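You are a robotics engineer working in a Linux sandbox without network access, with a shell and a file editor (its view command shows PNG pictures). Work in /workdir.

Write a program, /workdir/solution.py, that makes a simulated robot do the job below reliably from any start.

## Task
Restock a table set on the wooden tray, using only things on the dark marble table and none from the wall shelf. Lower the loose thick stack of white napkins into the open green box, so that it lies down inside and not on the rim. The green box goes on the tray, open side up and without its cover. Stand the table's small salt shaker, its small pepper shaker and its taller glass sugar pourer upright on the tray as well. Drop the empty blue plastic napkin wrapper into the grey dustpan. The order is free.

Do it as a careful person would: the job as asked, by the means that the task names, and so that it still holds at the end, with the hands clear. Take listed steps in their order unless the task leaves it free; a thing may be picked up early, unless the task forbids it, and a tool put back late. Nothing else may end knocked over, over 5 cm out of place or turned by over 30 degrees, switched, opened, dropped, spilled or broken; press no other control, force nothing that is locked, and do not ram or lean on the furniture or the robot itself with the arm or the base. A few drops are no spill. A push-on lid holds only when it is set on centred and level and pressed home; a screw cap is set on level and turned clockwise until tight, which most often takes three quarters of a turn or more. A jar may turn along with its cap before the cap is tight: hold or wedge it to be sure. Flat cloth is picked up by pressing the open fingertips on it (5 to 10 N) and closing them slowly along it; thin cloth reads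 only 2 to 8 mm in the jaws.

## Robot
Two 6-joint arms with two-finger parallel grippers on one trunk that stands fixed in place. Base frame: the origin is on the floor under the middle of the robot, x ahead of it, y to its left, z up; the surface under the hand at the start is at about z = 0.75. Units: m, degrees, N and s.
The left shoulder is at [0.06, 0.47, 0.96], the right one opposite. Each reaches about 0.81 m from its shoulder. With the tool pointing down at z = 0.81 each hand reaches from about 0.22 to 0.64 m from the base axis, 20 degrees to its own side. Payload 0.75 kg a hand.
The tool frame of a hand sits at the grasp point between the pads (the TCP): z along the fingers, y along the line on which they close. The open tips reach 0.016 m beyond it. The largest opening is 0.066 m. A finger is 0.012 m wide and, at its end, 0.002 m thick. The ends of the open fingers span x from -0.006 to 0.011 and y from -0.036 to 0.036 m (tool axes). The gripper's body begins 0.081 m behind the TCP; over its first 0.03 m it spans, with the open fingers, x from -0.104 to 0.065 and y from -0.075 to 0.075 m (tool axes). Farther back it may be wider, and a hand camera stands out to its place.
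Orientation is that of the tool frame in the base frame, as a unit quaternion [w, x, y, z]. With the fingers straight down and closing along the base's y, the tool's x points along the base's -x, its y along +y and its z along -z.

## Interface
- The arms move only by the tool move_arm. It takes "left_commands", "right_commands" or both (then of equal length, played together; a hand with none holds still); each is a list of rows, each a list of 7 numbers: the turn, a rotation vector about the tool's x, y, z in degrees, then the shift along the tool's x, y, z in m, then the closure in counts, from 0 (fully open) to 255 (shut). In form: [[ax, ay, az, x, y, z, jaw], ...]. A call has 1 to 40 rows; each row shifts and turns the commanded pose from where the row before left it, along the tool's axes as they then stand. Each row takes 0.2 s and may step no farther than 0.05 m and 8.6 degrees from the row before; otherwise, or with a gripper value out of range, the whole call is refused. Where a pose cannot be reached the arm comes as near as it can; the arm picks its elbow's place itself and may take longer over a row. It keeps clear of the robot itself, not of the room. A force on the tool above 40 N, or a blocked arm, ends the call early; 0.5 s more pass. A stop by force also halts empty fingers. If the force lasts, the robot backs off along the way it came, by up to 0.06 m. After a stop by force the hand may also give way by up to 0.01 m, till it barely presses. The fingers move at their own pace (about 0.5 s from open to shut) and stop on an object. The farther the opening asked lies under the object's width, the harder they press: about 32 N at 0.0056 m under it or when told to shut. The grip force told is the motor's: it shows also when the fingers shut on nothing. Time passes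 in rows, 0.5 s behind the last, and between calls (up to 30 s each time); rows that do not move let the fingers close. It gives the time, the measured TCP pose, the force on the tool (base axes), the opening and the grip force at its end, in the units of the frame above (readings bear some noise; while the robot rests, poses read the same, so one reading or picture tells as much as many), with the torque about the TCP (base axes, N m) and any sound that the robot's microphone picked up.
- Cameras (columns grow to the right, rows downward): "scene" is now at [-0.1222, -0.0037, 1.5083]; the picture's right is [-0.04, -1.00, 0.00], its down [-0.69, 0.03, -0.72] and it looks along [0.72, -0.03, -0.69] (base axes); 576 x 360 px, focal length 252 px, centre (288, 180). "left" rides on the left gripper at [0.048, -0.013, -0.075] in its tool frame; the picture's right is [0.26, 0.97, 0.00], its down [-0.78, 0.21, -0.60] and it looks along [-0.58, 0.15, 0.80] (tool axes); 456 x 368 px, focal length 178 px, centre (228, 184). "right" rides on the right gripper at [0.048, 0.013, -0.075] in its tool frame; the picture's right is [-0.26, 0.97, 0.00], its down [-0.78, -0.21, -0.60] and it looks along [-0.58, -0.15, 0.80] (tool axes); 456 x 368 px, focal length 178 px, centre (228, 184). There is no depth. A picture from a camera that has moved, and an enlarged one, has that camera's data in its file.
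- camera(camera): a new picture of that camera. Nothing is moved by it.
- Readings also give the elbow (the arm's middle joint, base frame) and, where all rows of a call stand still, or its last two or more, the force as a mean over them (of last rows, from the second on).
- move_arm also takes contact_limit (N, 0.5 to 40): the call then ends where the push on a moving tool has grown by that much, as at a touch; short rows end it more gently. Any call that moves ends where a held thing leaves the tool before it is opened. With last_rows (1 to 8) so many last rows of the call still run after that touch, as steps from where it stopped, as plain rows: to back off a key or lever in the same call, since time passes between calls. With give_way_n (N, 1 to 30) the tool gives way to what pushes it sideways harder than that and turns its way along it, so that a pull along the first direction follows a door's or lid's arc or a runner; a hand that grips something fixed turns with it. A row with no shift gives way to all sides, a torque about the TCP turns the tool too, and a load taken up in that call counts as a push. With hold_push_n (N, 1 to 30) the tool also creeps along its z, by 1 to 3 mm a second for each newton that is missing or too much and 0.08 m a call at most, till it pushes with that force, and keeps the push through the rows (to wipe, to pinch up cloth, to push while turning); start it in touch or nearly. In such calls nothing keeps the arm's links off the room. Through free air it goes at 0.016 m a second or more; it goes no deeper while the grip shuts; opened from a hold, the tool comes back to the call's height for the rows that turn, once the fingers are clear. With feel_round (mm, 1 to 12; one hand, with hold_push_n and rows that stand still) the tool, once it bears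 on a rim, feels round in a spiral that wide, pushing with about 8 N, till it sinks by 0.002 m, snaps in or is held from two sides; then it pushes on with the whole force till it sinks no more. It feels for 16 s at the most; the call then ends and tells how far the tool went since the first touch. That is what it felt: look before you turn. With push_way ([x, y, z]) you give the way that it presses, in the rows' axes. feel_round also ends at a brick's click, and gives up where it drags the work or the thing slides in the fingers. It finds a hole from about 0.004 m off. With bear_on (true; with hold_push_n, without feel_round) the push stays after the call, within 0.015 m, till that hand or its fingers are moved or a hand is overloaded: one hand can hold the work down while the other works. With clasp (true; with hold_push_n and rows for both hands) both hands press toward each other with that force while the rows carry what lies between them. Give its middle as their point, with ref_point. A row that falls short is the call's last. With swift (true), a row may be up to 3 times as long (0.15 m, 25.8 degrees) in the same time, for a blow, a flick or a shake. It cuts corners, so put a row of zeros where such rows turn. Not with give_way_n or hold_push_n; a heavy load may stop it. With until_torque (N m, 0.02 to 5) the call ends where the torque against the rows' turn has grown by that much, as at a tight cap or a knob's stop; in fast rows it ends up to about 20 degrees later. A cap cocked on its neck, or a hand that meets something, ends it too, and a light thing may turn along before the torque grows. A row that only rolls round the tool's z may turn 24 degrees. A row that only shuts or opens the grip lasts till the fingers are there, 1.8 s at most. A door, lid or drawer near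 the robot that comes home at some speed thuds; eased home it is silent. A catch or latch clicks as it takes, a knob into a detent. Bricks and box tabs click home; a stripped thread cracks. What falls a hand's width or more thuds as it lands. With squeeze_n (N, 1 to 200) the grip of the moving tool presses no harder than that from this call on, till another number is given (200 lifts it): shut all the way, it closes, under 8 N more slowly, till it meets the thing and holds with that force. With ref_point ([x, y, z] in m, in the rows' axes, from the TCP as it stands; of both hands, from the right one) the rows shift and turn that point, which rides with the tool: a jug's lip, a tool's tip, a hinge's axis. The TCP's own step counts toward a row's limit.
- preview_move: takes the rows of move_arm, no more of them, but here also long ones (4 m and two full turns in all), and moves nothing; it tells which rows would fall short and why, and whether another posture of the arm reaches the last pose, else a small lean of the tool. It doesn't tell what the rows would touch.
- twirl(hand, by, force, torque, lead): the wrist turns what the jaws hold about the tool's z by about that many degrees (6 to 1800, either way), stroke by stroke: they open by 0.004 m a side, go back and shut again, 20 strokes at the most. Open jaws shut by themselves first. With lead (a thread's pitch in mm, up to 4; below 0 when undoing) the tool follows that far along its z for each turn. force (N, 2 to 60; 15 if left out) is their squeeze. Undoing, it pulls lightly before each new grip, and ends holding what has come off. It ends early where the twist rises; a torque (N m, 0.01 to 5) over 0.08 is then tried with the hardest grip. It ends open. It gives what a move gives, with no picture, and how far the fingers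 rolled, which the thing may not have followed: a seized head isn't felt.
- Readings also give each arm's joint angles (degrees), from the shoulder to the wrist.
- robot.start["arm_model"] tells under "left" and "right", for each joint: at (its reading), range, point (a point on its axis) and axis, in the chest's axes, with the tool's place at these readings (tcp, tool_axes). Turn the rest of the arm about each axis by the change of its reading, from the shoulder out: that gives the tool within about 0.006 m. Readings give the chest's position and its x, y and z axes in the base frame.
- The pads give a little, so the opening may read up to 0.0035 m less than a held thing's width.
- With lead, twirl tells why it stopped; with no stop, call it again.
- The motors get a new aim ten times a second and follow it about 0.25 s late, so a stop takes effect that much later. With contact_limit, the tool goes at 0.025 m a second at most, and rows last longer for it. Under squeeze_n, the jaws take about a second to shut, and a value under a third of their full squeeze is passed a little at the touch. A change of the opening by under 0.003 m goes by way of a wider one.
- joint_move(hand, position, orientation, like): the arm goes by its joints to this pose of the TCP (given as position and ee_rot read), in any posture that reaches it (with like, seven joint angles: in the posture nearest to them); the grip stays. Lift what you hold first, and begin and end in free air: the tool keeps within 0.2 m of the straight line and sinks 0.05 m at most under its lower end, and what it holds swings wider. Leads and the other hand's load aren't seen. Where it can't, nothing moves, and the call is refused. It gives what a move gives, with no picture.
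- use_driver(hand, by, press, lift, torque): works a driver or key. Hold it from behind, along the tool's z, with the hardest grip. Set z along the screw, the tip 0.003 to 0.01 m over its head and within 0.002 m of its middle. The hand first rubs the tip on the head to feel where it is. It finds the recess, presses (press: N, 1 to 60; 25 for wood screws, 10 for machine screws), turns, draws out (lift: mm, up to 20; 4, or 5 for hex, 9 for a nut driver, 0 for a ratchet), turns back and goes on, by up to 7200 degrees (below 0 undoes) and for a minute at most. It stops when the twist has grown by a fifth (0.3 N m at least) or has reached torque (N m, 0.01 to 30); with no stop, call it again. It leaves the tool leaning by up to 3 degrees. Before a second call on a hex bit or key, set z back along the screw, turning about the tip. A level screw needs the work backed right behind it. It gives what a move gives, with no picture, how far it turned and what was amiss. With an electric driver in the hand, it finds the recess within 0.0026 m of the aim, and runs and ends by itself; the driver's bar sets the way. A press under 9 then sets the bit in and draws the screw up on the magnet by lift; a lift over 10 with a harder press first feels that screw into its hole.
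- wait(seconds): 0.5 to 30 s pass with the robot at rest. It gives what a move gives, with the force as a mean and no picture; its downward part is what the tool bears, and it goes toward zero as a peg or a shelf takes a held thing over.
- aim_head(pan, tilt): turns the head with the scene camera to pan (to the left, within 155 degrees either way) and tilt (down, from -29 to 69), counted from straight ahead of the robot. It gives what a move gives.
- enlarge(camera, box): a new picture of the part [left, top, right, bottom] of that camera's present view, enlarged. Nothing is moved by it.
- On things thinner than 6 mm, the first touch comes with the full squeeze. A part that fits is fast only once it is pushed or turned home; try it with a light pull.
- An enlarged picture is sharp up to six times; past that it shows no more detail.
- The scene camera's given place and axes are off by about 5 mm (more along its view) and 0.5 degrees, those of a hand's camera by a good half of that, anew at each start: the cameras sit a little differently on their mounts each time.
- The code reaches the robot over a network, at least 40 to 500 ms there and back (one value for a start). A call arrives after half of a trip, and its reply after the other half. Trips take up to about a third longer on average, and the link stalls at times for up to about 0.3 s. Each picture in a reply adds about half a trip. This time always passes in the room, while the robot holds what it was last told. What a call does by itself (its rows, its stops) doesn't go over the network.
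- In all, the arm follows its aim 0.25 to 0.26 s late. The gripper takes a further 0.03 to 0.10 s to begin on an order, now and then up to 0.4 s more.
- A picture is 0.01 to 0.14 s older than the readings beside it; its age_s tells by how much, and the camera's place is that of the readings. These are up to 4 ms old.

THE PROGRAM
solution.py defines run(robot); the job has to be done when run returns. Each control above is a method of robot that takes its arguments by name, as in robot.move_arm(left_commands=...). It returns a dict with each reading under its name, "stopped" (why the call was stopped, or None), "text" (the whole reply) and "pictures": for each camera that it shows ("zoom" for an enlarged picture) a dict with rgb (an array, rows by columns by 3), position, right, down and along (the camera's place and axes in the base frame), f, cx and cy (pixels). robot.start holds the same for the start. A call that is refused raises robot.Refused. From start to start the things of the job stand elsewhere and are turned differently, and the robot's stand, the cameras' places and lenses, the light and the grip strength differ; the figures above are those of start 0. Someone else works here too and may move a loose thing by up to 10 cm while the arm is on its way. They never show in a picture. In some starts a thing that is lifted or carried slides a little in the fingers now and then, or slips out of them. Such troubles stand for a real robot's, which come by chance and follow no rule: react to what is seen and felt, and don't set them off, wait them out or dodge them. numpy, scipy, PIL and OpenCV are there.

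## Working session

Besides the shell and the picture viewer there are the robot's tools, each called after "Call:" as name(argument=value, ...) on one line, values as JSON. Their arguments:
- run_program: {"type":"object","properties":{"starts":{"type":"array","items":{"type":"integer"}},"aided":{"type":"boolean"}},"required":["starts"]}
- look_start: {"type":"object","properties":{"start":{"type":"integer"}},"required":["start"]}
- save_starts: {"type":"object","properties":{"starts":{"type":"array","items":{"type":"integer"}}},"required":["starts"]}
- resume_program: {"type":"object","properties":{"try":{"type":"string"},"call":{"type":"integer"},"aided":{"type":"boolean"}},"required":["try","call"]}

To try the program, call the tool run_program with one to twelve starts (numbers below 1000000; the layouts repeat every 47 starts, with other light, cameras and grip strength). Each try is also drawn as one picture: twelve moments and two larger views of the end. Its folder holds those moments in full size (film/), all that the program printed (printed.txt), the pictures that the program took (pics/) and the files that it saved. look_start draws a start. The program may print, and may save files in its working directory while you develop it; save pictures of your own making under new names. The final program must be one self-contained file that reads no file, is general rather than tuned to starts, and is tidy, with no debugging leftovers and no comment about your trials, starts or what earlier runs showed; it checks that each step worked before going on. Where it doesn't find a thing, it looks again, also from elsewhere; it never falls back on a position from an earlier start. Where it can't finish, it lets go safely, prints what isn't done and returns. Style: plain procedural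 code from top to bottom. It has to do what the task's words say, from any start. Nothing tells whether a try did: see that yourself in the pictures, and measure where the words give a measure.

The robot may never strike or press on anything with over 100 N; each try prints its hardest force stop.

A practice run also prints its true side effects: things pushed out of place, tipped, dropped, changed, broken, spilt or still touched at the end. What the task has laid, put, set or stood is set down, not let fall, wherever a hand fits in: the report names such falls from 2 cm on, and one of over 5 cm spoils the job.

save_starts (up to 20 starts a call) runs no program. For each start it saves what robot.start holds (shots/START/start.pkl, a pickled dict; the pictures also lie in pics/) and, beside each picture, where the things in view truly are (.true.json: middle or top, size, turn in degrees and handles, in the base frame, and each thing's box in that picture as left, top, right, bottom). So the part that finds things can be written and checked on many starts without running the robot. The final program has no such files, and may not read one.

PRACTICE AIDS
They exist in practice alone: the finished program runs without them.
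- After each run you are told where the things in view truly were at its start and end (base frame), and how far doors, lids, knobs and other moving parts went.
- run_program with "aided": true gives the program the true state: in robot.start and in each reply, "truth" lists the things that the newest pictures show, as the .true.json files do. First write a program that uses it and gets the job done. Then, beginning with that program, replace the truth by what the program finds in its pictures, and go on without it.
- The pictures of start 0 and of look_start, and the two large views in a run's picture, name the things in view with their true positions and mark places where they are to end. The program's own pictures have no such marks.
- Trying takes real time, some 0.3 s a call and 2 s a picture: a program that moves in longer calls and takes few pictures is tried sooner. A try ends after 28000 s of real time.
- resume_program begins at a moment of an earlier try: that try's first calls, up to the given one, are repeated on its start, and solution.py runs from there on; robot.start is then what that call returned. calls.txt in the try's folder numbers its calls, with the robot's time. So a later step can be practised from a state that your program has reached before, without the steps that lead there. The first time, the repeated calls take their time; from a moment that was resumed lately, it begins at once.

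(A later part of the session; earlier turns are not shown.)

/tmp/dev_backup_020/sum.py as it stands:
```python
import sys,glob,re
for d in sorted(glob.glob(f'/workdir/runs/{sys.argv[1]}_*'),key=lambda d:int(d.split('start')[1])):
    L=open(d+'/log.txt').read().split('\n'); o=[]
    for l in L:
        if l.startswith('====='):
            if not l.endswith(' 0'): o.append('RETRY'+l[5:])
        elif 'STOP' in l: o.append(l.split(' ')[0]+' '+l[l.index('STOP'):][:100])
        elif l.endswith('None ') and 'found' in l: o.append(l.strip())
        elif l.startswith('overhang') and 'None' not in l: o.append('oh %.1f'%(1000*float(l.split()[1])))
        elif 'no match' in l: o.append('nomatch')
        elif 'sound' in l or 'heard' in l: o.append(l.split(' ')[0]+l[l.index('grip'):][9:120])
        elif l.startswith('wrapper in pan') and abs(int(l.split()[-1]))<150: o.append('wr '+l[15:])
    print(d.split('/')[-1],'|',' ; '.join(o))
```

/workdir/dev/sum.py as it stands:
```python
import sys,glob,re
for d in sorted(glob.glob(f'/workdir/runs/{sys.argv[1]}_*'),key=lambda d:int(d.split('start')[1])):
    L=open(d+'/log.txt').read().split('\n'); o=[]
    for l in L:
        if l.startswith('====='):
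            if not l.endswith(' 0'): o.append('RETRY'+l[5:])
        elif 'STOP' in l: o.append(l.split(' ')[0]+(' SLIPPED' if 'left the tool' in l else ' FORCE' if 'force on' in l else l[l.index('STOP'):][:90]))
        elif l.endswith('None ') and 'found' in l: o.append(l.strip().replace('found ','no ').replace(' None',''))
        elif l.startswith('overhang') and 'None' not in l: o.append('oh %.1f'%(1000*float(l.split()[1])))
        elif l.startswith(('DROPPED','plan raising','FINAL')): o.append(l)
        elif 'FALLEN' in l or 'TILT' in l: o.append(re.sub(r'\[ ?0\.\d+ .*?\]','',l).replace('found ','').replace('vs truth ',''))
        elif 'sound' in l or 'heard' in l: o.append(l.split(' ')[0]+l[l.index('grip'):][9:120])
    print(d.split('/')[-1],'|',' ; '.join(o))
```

Call:
run_program(starts=[16,17,18,20], aided=true)

```text
start 16: the program ran to its end; ended at 392 s after 229 calls; force stops 10, the hardest at 46 N; side effects: salt tipped; salt was dropped, not set down; picture: runs/022_start16/film.png
truly, at the start (base frame, m): napkin stack middle [0.32, 0.23, 0.767]; spare napkin box top [0.248, -0.02, 0.753], turned -88.0 degrees; spare napkin box middle [0.248, -0.02, 0.78], turned -88.0 degrees; tray top [0.506, -0.053, 0.759], turned 5.0 degrees; salt shaker middle [0.229, -0.182, 0.794], turned 65.0 degrees; pepper shaker middle [0.221, -0.268, 0.794], turned 112.0 degrees; sugar pourer middle [0.215, -0.357, 0.817], turned 66.0 degrees; napkin wrapper middle [0.483, 0.471, 0.763]; dustpan top [0.55, 0.24, 0.755], turned 0.0 degrees; standing paper napkin middle [0.549, -0.44, 0.84], its own corners [[0.548, -0.408, 0.79], [0.553, -0.472, 0.79], [0.555, -0.482, 0.888], [0.542, -0.398, 0.888]], 8% lying open; full napkin box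 middle [0.55, -0.44, 0.785], turned -82.0 degrees; boxed napkin stack middle [0.55, -0.44, 0.772]; full napkin box base middle [0.55, -0.44, 0.757], turned -82.0 degrees; dustpan middle [0.512, 0.24, 0.782], turned 0.0 degrees; wooden tray middle [0.506, -0.053, 0.781], turned 5.0 degrees; open paper napkin middle [0.54, -0.68, 0.751], its own corners [[0.443, -0.568, 0.75], [0.428, -0.777, 0.75], [0.637, -0.792, 0.75], [0.652, -0.583, 0.75]], 100% lying open
truly, at the end (base frame, m): napkin stack middle [0.32, 0.23, 0.767]; spare napkin box top [0.248, -0.02, 0.753], turned -88.0 degrees; spare napkin box middle [0.248, -0.02, 0.78], turned -88.0 degrees; tray top [0.506, -0.053, 0.759], turned 5.0 degrees; salt shaker middle [0.218, -0.237, 0.769], turned -48.0 degrees; pepper shaker middle [0.496, -0.119, 0.803], turned 112.0 degrees; sugar pourer middle [0.572, -0.088, 0.826], turned -38.0 degrees; napkin wrapper middle [0.483, 0.471, 0.763]; dustpan top [0.55, 0.24, 0.755], turned 0.0 degrees; standing paper napkin middle [0.549, -0.44, 0.84], its own corners [[0.548, -0.408, 0.79], [0.553, -0.472, 0.79], [0.555, -0.482, 0.888], [0.542, -0.398, 0.888]], 8% lying open; full napkin box middle [0.55, -0.44, 0.785], turned -82.0 degrees
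Not done: stand the salt shaker on the tray

start 17: the program ran to its end; ended at 642 s after 381 calls; force stops 3, the hardest at 40 N; side effects: sugar tipped; tray was pushed out of place; picture: runs/022_start17/film.png
truly, at the start (base frame, m): napkin stack middle [0.32, 0.28, 0.767]; spare napkin box top [0.282, 0.133, 0.753], turned 126.0 degrees; spare napkin box middle [0.282, 0.133, 0.78], turned 126.0 degrees; tray top [0.51, -0.04, 0.759], turned -90.0 degrees; salt shaker middle [0.273, -0.004, 0.794], turned -64.0 degrees; pepper shaker middle [0.275, -0.184, 0.794], turned 69.0 degrees; sugar pourer middle [0.373, -0.361, 0.817], turned 146.0 degrees; napkin wrapper middle [0.483, 0.521, 0.763]; dustpan top [0.585, 0.287, 0.755], turned 1.0 degrees; wooden tray middle [0.51, -0.04, 0.781], turned -90.0 degrees; standing paper napkin middle [0.549, -0.39, 0.84], its own corners [[0.548, -0.358, 0.79], [0.553, -0.422, 0.79], [0.555, -0.432, 0.888], [0.542, -0.348, 0.888]], 8% lying open
truly, at the end (base frame, m): napkin stack middle [0.32, 0.28, 0.767]; spare napkin box top [0.256, 0.14, 0.753], turned 132.0 degrees; spare napkin box middle [0.256, 0.14, 0.78], turned 132.0 degrees; tray top [0.472, 0.004, 0.759], turned -91.0 degrees; salt shaker middle [0.539, -0.056, 0.803], turned 117.0 degrees; pepper shaker middle [0.489, -0.111, 0.803], turned 126.0 degrees; sugar pourer middle [0.404, 0.131, 0.808], turned 108.0 degrees; napkin wrapper middle [0.483, 0.521, 0.763]; dustpan top [0.584, 0.305, 0.755], turned -3.0 degrees; standing paper napkin middle [0.549, -0.39, 0.84], its own corners [[0.548, -0.358, 0.79], [0.553, -0.422, 0.79], [0.555, -0.432, 0.888], [0.542, -0.348, 0.888]], 8% lying open; full napkin box middle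 [0.55, -0.39, 0.785], turned -82.0 degrees
Not done: stand the sugar pourer on the tray

start 18: the program ran to its end; ended at 929 s after 879 calls; force stops 0; side effects: none; picture: runs/022_start18/film.png
truly, at the start (base frame, m): napkin stack middle [0.42, 0.23, 0.767]; spare napkin box top [0.322, -0.087, 0.753], turned -10.0 degrees; spare napkin box middle [0.322, -0.087, 0.78], turned -10.0 degrees; tray top [0.638, -0.133, 0.759], turned -98.0 degrees; salt shaker middle [0.345, -0.22, 0.794], turned 86.0 degrees; pepper shaker middle [0.403, -0.29, 0.794], turned 171.0 degrees; sugar pourer middle [0.326, -0.333, 0.817], turned 84.0 degrees; napkin wrapper middle [0.583, 0.471, 0.763]; dustpan top [0.65, 0.24, 0.755], turned 0.0 degrees; dustpan middle [0.612, 0.24, 0.782], turned 0.0 degrees; wooden tray middle [0.638, -0.133, 0.781], turned -98.0 degrees
truly, at the end (base frame, m): napkin stack middle [0.42, 0.23, 0.767]; spare napkin box top [0.322, -0.087, 0.753], turned -10.0 degrees; spare napkin box middle [0.322, -0.087, 0.78], turned -10.0 degrees; tray top [0.638, -0.133, 0.759], turned -98.0 degrees; salt shaker middle [0.345, -0.22, 0.794], turned 86.0 degrees; pepper shaker middle [0.403, -0.29, 0.794], turned 171.0 degrees; sugar pourer middle [0.333, -0.34, 0.817], turned 125.0 degrees; napkin wrapper middle [0.583, 0.471, 0.763]; dustpan top [0.65, 0.24, 0.755], turned 0.0 degrees
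Not done: stand the sugar pourer on the tray; stand the salt shaker on the tray; stand the pepper shaker on the tray

start 20: the program ran to its end; ended at 525 s after 264 calls; force stops 1, the hardest at 40 N; side effects: salt tipped; pepper tipped; pepper was dropped, not set down; salt was dropped, not set down; picture: runs/022_start20/film.png
truly, at the start (base frame, m): napkin stack middle [0.42, 0.23, 0.767]; spare napkin box top [0.348, -0.016, 0.753], turned 70.0 degrees; spare napkin box middle [0.348, -0.016, 0.78], turned 70.0 degrees; tray top [0.61, -0.09, 0.759], turned -90.0 degrees; salt shaker middle [0.293, -0.182, 0.794], turned -3.0 degrees; pepper shaker middle [0.438, -0.141, 0.794], turned 14.0 degrees; sugar pourer middle [0.302, -0.317, 0.817], turned -148.0 degrees; napkin wrapper middle [0.583, 0.471, 0.763]; dustpan top [0.65, 0.24, 0.755], turned 0.0 degrees; dustpan middle [0.612, 0.24, 0.782], turned 0.0 degrees; wooden tray middle [0.61, -0.09, 0.781], turned -90.0 degrees
truly, at the end (base frame, m): napkin stack middle [0.42, 0.23, 0.767]; spare napkin box top [0.348, -0.016, 0.753], turned 70.0 degrees; spare napkin box middle [0.348, -0.016, 0.78], turned 70.0 degrees; tray top [0.61, -0.076, 0.759], turned -92.0 degrees; salt shaker middle [0.291, -0.244, 0.769], turned -53.0 degrees; pepper shaker middle [0.614, 0.026, 0.778], turned -68.0 degrees; sugar pourer middle [0.675, -0.198, 0.826], turned 114.0 degrees; napkin wrapper middle [0.583, 0.471, 0.763]; dustpan top [0.65, 0.24, 0.755], turned 0.0 degrees
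Not done: stand the salt shaker on the tray; stand the pepper shaker on the tray
```

```bash
cd /workdir; python3 dev/sum.py 022
```

```text
022_start16 | DROPPED pourer 0.28 ; RETRY pourer 1 ; DROPPED salt 0.31 ; [82] no salt hand ; [83] no salt head ; [85] salt head  182 s=0.48 [340. 329.] TILT 93 z 0.769 FALLEN ; RETRY salt 1 ; plan raising salt 61.3 right [ 65.   0. 182.] ; [88] salt hand  2 s=0.37 [398. 324.] TILT 93 z 0.769 FALLEN ; [91] salt hand  6 s=0.43 [400. 324.] TILT 93 z 0.769 FALLEN ; RETRY salt 2 ; plan raising salt 61.8 right [-45.   0.   6.] ; [93] salt head  2 s=0.44 [404. 333.] TILT 93 z 0.769 FALLEN ; [114] salt head  2 s=0.42 [403. 332.] TILT 93 z 0.769 FALLEN ; RETRY salt 3 ; plan raising salt 61.8 right [65.  0.  2.] ; [117] salt head  2 s=0.42 [405. 334.] TILT 93 z 0.769 FALLEN ; [118] FORCE ; [120] FORCE ; [126] salt head  0 s=0.44 [405. 333.] TILT 93 z 0.769 FALLEN ; RETRY salt 4 ; plan raising salt 61.7 right [65.  0.  0.] ; [128] salt head  2 s=0.44 [404. 333.] TILT 93 z 0.769 FALLEN ; [130] FORCE ; [133] FORCE ; [139] salt head  2 s=0.43 [405. 332.] TILT 93 z 0.769 FALLEN ; RETRY salt 5 ; plan raising salt 61.8 right [65.  0.  2.] ; [141] salt head  2 s=0.42 [405. 334.] TILT 93 z 0.769 FALLEN ; [143] FORCE ; [146] FORCE ; [152] salt head  0 s=0.44 [405. 333.] TILT 93 z 0.769 FALLEN ; DROPPED pepper 0.87 ; RETRY pepper 1 ; FINAL ; [196] salt head  0 s=0.43 [398. 339.] TILT 93 z 0.769 FALLEN ; plan raising salt 61.7 right [65.  0.  0.] ; [199] salt head  2 s=0.42 [399. 339.] TILT 93 z 0.769 FALLEN ; [201] FORCE ; [204] FORCE ; [210] salt head  0 s=0.43 [388. 339.] TILT 93 z 0.769 FALLEN ; RETRY salt 1 ; plan raising salt 61.7 right [65.  0.  0.] ; [212] salt head  0 s=0.43 [398. 339.] TILT 93 z 0.769 FALLEN ; [214] FORCE ; [218] FORCE ; [224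] salt head  2 s=0.43 [398. 339.] TILT 93 z 0.769 FALLEN
022_start17 | DROPPED pourer 0.69 ; [41] no pourer head ; [43] pourer head  92 s=0.39 [ 7. -6.] TILT 93 z 0.79 FALLEN ; RETRY pourer 1 ; plan raising pourer 37.1 left [-55.   0.  92.] ; [46] pourer hand  90 s=0.70 [ 6. -7.] TILT 93 z 0.79 FALLEN ; [61] no tray head ; [61] no tray hand ; [65] no pourer head ; [66] pourer head  86 s=0.42 [  6. -10.] TILT 93 z 0.79 FALLEN ; RETRY pourer 2 ; plan raising pourer 43.6 left [-65.   0.  86.] ; [69] pourer hand  92 s=0.76 [ 8. -7.] TILT 93 z 0.79 FALLEN ; [87] no pourer hand ; [88] no pourer head ; [91] no pourer head ; [98] pourer head  278 s=0.38 [ 369. -724.] TILT 64 z 0.817 FALLEN ; RETRY pourer 3 ; plan raising pourer 61.3 left [-55.   0. 278.] ; [102] pourer head  278 s=0.40 [ 383. -734.] TILT 70 z 0.812 FALLEN ; [106] FORCE ; [110] FORCE ; [116] pourer head  278 s=0.41 [ 386. -735.] TILT 70 z 0.812 FALLEN ; RETRY pourer 4 ; plan raising pourer 61.3 left [-55.   0. 278.] ; [119] pourer head  278 s=0.40 [ 385. -734.] TILT 70 z 0.812 FALLEN ; [123] FORCE ; [139] no tray head ; [139] no tray hand ; [143] pourer head  278 s=0.41 [ 371. -738.] TILT 74 z 0.808 FALLEN ; RETRY pourer 5 ; plan raising pourer 61.3 left [-55.   0. 278.] ; [147] pourer head  278 s=0.40 [ 370. -737.] TILT 74 z 0.808 FALLEN ; [184] pourer head  278 s=0.41 [ 374. -739.] TILT 74 z 0.808 FALLEN ; [187] no salt hand ; DROPPED salt 0.8 ; [212] no salt hand ; [213] no salt head ; [215] salt head  202 s=0.59 [ 7. -7.] TILT 93 z 0.778 FALLEN ; RETRY salt 1 ; plan raising salt 48.2 right [-65. -90. 202.] ; [217] salt hand  204 s=0.67 [ 9. -7.] TILT 93 z 0.778 FALLEN ; RETRY salt 2 ; DROPPED pepper 0.89 ; RETRY pepper 1 ; FINAL ; [290] pourer head  278 s=0.39 [ 374. -738.] TILT 74 z 0.808 FALLEN ; plan raising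 pourer 61.3 left [-55.   0. 278.] ; [294] pourer head  278 s=0.41 [ 373. -738.] TILT 74 z 0.808 FALLEN ; [331] pourer head  278 s=0.40 [ 371. -737.] TILT 75 z 0.808 FALLEN ; RETRY pourer 1 ; plan raising pourer 61.3 left [-55.   0. 278.] ; [334] pourer head  278 s=0.41 [ 372. -738.] TILT 75 z 0.808 FALLEN ; [371] pourer head  278 s=0.40 [ 368. -736.] TILT 75 z 0.808 FALLEN ; [374] no salt hand ; [375] no salt head
022_start18 | [36] heard: thud ; DROPPED pourer 0.29 ; [42] no pourer head ; [45] pourer head  272 s=0.48 [ 3. 11.] TILT 93 z 0.781 FALLEN ; RETRY pourer 1 ; plan raising pourer 4.8 right [ 55.  45. 272.] ; [48] pourer hand  272 s=0.55 [ 2. 13.] TILT 93 z 0.781 FALLEN ; RETRY pourer 2 ; [64] no pourer hand ; [76] no pourer hand ; RETRY pourer 3 ; [105] no pourer hand ; [106] no pourer head ; [108] no pourer hand ; [109] no pourer head ; RETRY pourer 4 ; RETRY pourer 5 ; RETRY salt 1 ; RETRY salt 2 ; RETRY salt 3 ; RETRY salt 4 ; RETRY salt 5 ; RETRY pepper 1 ; RETRY pepper 2 ; RETRY pepper 3 ; RETRY pepper 4 ; RETRY pepper 5 ; FINAL ; RETRY pourer 1 ; RETRY salt 1 ; RETRY pepper 1
022_start20 | DROPPED pourer 0.35 ; RETRY pourer 1 ; [51] SLIPPED ; RETRY pourer 2 ; [63] SLIPPED ; RETRY pourer 3 ; [99] heard: thud ; DROPPED salt 0.3 ; [105] no salt hand ; [106] no salt head ; [108] salt head  218 s=0.49 [-5.  9.] TILT 93 z 0.769 FALLEN ; RETRY salt 1 ; plan raising salt 61.5 left [ 65.   0. 218.] ; [111] no salt hand ; [112] no salt head ; [114] no salt hand ; [115] no salt head ; [118] salt head  218 s=0.51 [-6.  9.] TILT 93 z 0.769 FALLEN ; RETRY salt 2 ; plan raising salt 61.5 left [ 65.   0. 218.] ; [121] salt hand  180 s=0.38 [ -82. -106.] TILT 93 z 0.769 FALLEN ; [123] no salt head ; [126] salt head  218 s=0.50 [-6. 10.] TILT 93 z 0.769 FALLEN ; RETRY salt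 3 ; plan raising salt 61.5 left [ 65.   0. 218.] ; [129] no salt hand ; [130] no salt head ; [132] no salt hand ; [133] no salt head ; [136] salt head  220 s=0.51 [-4.  9.] TILT 93 z 0.769 FALLEN ; RETRY salt 4 ; plan raising salt 61.5 left [ 65.   0. 220.] ; [139] no salt hand ; [140] no salt head ; [142] no salt hand ; [143] no salt head ; [146] salt head  220 s=0.51 [-5.  9.] TILT 93 z 0.769 FALLEN ; RETRY salt 5 ; plan raising salt 61.5 left [ 65.   0. 220.] ; [149] no salt hand ; [150] no salt head ; [152] no salt hand ; [153] no salt head ; [156] salt head  218 s=0.51 [-6.  9.] TILT 93 z 0.769 FALLEN ; DROPPED pepper 0.63 ; [174] no pepper hand ; [175] no pepper head ; [177] pepper head  272 s=0.47 [-19.  77.] TILT 93 z 0.778 FALLEN ; RETRY pepper 1 ; plan raising pepper 61.3 right [ 65.   0. 272.] ; [180] pepper hand  180 s=0.38 [-5. 11.] TILT 93 z 0.778 FALLEN ; [183] pepper hand  178 s=0.45 [-5. 10.] TILT 93 z 0.778 FALLEN ; RETRY pepper 2 ; plan raising pepper 56.9 left [-55.   0. 178.] ; [187] pepper hand  180 s=0.64 [-7.  8.] TILT 93 z 0.778 FALLEN ; [191] SLIPPED ; [197] pepper hand  188 s=0.61 [-5.  9.] TILT 93 z 0.778 FALLEN ; RETRY pepper 3 ; plan raising pepper 61.3 left [ 65.   0. 188.] ; [200] no pepper hand ; [201] no pepper head ; [204] pepper hand  190 s=0.37 [12. 49.] TILT 93 z 0.778 FALLEN ; RETRY pepper 4 ; plan raising pepper 61.3 left [ 65.   0. 190.] ; [205] FORCE ; [208] pepper hand  84 s=0.39 [-69. 173.] TILT 93 z 0.778 FALLEN ; RETRY pepper 5 ; plan raising pepper 61.7 right [-45.   0.  84.] ; [213] no pepper head ; [215] no pepper head ; [218] pepper head  190 s=0.51 [-3.  9.] TILT 93 z 0.778 FALLEN ; FINAL ; [222] salt head  218 s=0.55 [-4.  8.] TILT 93 z 0.769 FALLEN ; plan raising salt 61.5 left [ 65.   0. 218.] ; [225] salt hand  -6 s=0.38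 [120. 140.] TILT 93 z 0.769 FALLEN ; [227] salt hand  -6 s=0.45 [119. 140.] TILT 93 z 0.769 FALLEN ; RETRY salt 1 ; plan raising salt 30.4 right [75.  0. -6.] ; [231] no salt hand ; [232] salt head  220 s=0.48 [-5.  9.] TILT 93 z 0.769 FALLEN ; [235] no salt hand ; [236] salt head  220 s=0.57 [-6. 10.] TILT 93 z 0.769 FALLEN ; [239] no pepper hand ; [240] pepper head  190 s=0.59 [-2.  8.] TILT 93 z 0.778 FALLEN ; plan raising pepper 61.3 left [ 65.   0. 190.] ; [244] no pepper hand ; [245] no pepper head ; [248] no pepper hand ; [249] no pepper head ; [252] pepper head  190 s=0.48 [-2.  9.] TILT 93 z 0.778 FALLEN ; RETRY pepper 1 ; plan raising pepper 61.3 left [ 65.   0. 190.] ; [255] no pepper hand ; [256] no pepper head ; [259] no pepper hand ; [260] no pepper head ; [263] pepper head  190 s=0.48 [-2.  9.] TILT 93 z 0.778 FALLEN
```

```bash
cd /workdir; grep -n 'mount\|head error\|locate' runs/022_start18/log.txt | head -24 | cut -c1-130; sed -n '/===== pourer 2/,/===== pourer 3/p' runs/022_start18/log.txt | cut -c1-170 | head -24;  sed -n '/===== salt 0/,/===== salt 1/p' runs/022_start18/log.txt | cut -c1-170 | head -24
```

```text
3:head error 0.0022752714432491272 0.9666666666666667
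19:mount right [-2.4  1.3  6.4] 0.4690392475076379
20:locate right surprise [ 2.7 12.7 -4.3] [-1.7  1.1  1.9] sd [1.  0.5 0.4]
21:locate right surprise [ 3.9 -1.2  1.8] [0.6 0.  0.2] sd [0.4 0.7 0.7]
22:locate right surprise [1.1 1.  0.3] [-0.3  0.  -0.2] sd [0.6 0.8 0.6]
27:mount left [ 6.4  2.1 -3.6] 0.4385726935625677
28:locate left surprise [-0.1 10.3  2.3] [ 2.5  0.1 -0.5] sd [1.6 0.7 1. ]
29:locate left surprise [-2.8  0.9 -2.2] [ 0.3 -0.2  0.1] sd [0.9 0.8 0.5]
30:locate left surprise [-1.6  1.4 -2.1] [ 0.3  0.3 -0.1] sd [0.3 0.5 0.4]
38:locate right surprise [-4.5 -0.3  5. ] [-0.6 -0.   0.3] sd [2.8 2.  3.6]
42:locate right no match
64:locate right surprise [ 0.4  1.2 -0. ] [0.1 0.  0.1] sd [0.7 0.7 0.3]
77:locate right surprise [1.3 1.7 1.4] [-0.1 -0.5 -0.1] sd [0.5 0.5 0.6]
83:locate right surprise [ 2.9 -1.4  1. ] [-0.2 -0.1 -0.3] sd [0.4 0.5 0.6]
93:locate right surprise [ 3.  -4.3  1.2] [-0.5 -0.5 -0.9] sd [0.4 0.5 0.6]
117:locate right no match
123:locate right no match
129:locate right no match
===== pourer 2
plan pourer 4.5 [ 50.  102.2   9. ]
[63] t=124.0 r p=[ 0.3173 -0.346   0.9477] err=[-29.3  57.6  10.1] rot=79.2 F=[9. 4. 4.] open=0.066 grip=0.0 
locate right surprise [ 2.9 -1.4  1. ] [-0.2 -0.1 -0.3] sd [0.4 0.5 0.6]
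   jar score pourer 0 0.37
[64] found pourer hand None 
   jar score pourer 0 0.7
[65] found pourer head [ 0.329 -0.328  0.75 ] 0 s=0.70 vs truth [ 2. 12.]
[67] t=127.8 r p=[ 0.3211 -0.3496  0.9489] err=[-14.8  10.6  46.6] rot=79.3 F=[4. 4. 3.] open=0.066 grip=0.2 
[69] t=129.6 r p=[ 0.3217 -0.3501  0.9492] err=[-14.2  10.1  46.9] rot=79.0 F=[5. 4. 4.] open=0.066 grip=0.1 
[71] t=131.5 r p=[ 0.322  -0.3511  0.9491] err=[-13.9   9.1  46.9] rot=79.1 F=[-3.  2.  3.] open=0.066 grip=0.1 
[73] t=133.3 r p=[ 0.3224 -0.3513  0.9493] err=[-13.4   8.9  47.1] rot=79.0 F=[-5.  4.  4.] open=0.066 grip=0.0 
[75] t=135.1 r p=[ 0.3235 -0.3519  0.9486] err=[-12.4   8.4  46.4] rot=78.9 F=[-5.  2.  5.] open=0.066 grip=0.0 
locate right surprise [ 3.  -4.3  1.2] [-0.5 -0.5 -0.9] sd [0.4 0.5 0.6]
   jar score pourer 0 0.35
[76] found pourer hand None 
   jar score pourer 0 0.7
[77] found pourer head [ 0.33  -0.329  0.75 ] 0 s=0.70 vs truth [ 3. 11.]
[78] t=141.0 r p=[ 0.3313 -0.3543  0.8948] err=[-4.   1.7 -2.9] rot=0.7 F=[-12.   2.   3.] open=0.066 grip=0.0 
[79] t=141.9 r p=[ 0.3357 -0.3553  0.897 ] err=[ 0.3  0.7 -0.7] rot=0.5 F=[-3.  1. -9.] open=0.066 grip=0.2 
[80] t=143.6 r p=[ 0.3285 -0.3284  0.8734] err=[-0.7 -0.9  0.1] rot=0.3 F=[ 4. -2.  5.] open=0.066 grip=0.1 
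[81] t=145.7 r p=[ 0.328  -0.328   0.8728] jaws F=[ 0. -2.  7.] open=0.054 grip=29.0 
[83] t=151.5 r p=[ 0.6341 -0.2114  0.9911] err=[-64.7 -25.6  47.3] rot=16.2 F=[-20.  -9.  -7.] open=0.054 grip=28.5 
[84] found tray head [ 0.641 -0.121  0.75 ] -8 s=0.94 vs truth [ 3. 12.] 0.3
===== salt 0
plan salt 5.5 [ 40.  -17.7  24. ]
[192] t=270.3 r p=[ 0.2012 -0.4698  1.1597] err=[ -86.2 -279.1  261.1] rot=20.5 F=[ 3. -4. 10.] open=0.066 grip=0.0 
   jar score salt 0 0.75
[193] found salt head [ 0.346 -0.209  0.75 ] 0 s=0.75 vs truth [ 1. 11.]
[195] t=272.6 r p=[ 0.2015 -0.4654  1.1555] err=[-119.4 -264.5  299.1] rot=20.8 F=[ 3. -4.  9.] open=0.066 grip=0.1 
[197] t=274.4 r p=[ 0.2022 -0.464   1.1529] err=[-118.6 -263.1  296.5] rot=20.9 F=[ 4. -2. 10.] open=0.066 grip=0.3 
[199] t=276.2 r p=[ 0.2018 -0.4641  1.1506] err=[-119.  -263.2  294.2] rot=20.9 F=[ 3. -6. 10.] open=0.066 grip=0.0 
[201] t=278.0 r p=[ 0.2022 -0.46    1.1481] err=[-118.6 -259.1  291.7] rot=21.2 F=[ 4. -2. 10.] open=0.066 grip=0.1 
[203] t=279.8 r p=[ 0.2018 -0.4619  1.1445] err=[-119.1 -261.   288.1] rot=20.9 F=[ 3. -5. 10.] open=0.066 grip=0.1 
   jar score salt 0 0.76
[204] found salt head [ 0.346 -0.209  0.75 ] 0 s=0.76 vs truth [ 1. 11.]
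[205] t=281.1 r p=[ 0.2019 -0.4575  1.1424] err=[-123.  -255.   291.3] rot=21.4 F=[ 3. -7. 10.] open=0.066 grip=0.0 
[206] t=282.0 r p=[ 0.2026 -0.4577  1.1395] err=[-122.3 -255.2  288.4] rot=21.4 F=[ 4. -2. 11.] open=0.066 grip=0.0 
[207] t=282.9 r p=[ 0.203  -0.4577  1.1366] err=[-121.9 -255.2  285.5] rot=21.4 F=[ 4. -0. 11.] open=0.066 grip=0.1 
[208] t=283.8 r p=[ 0.2034 -0.4551  1.1337] err=[-121.5 -252.6  282.7] rot=22.2 F=[ 4. -8. 10.] open=0.066 grip=0.0 
[209] t=284.7 r p=[ 0.2041 -0.4551  1.1305] err=[-120.8 -252.6  279.5] rot=21.8 F=[ 4. -1. 10.] open=0.066 grip=0.2 
[212] t=287.4 r p=[ 0.2053 -0.4525  1.1233] err=[-142.9 -242.6  301.4] rot=22.5 F=[ 4. -4. 10.] open=0.066 grip=0.2 
[215] t=290.1 r p=[ 0.2068 -0.4553  1.1183] err=[-141.4 -245.4  296.4] rot=22.3 F=[ 2. -0. 10.] open=0.066 grip=0.1 
[218] t=292.8 r p=[ 0.2095 -0.4509  1.1145] err=[-138.7 -241.   292.6] rot=22.7 F=[ 3. -0. 10.] open=0.066 grip=0.0 
[221] t=295.5 r p=[ 0.211  -0.4509  1.1095] err=[-137.1 -241.   287.5] rot=23.0 F=[ 2. -5.  8.] open=0.066 grip=0.0 
[224] t=298.2 r p=[ 0.2129 -0.4497  1.1017] err=[-135.3 -239.8  279.7] rot=23.3 F=[4. 0. 9.] open=0.066 grip=0.1 
[225] t=300.9 r p=[ 0.213  -0.4498  1.1012] jaws F=[ 3. -1.  7.] open=0.0 grip=22.9 
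[226] t=304.4 r p=[ 0.2134 -0.4496  1.1009] jaws F=[0. 1. 3.] open=0.0658 grip=0.1 
```

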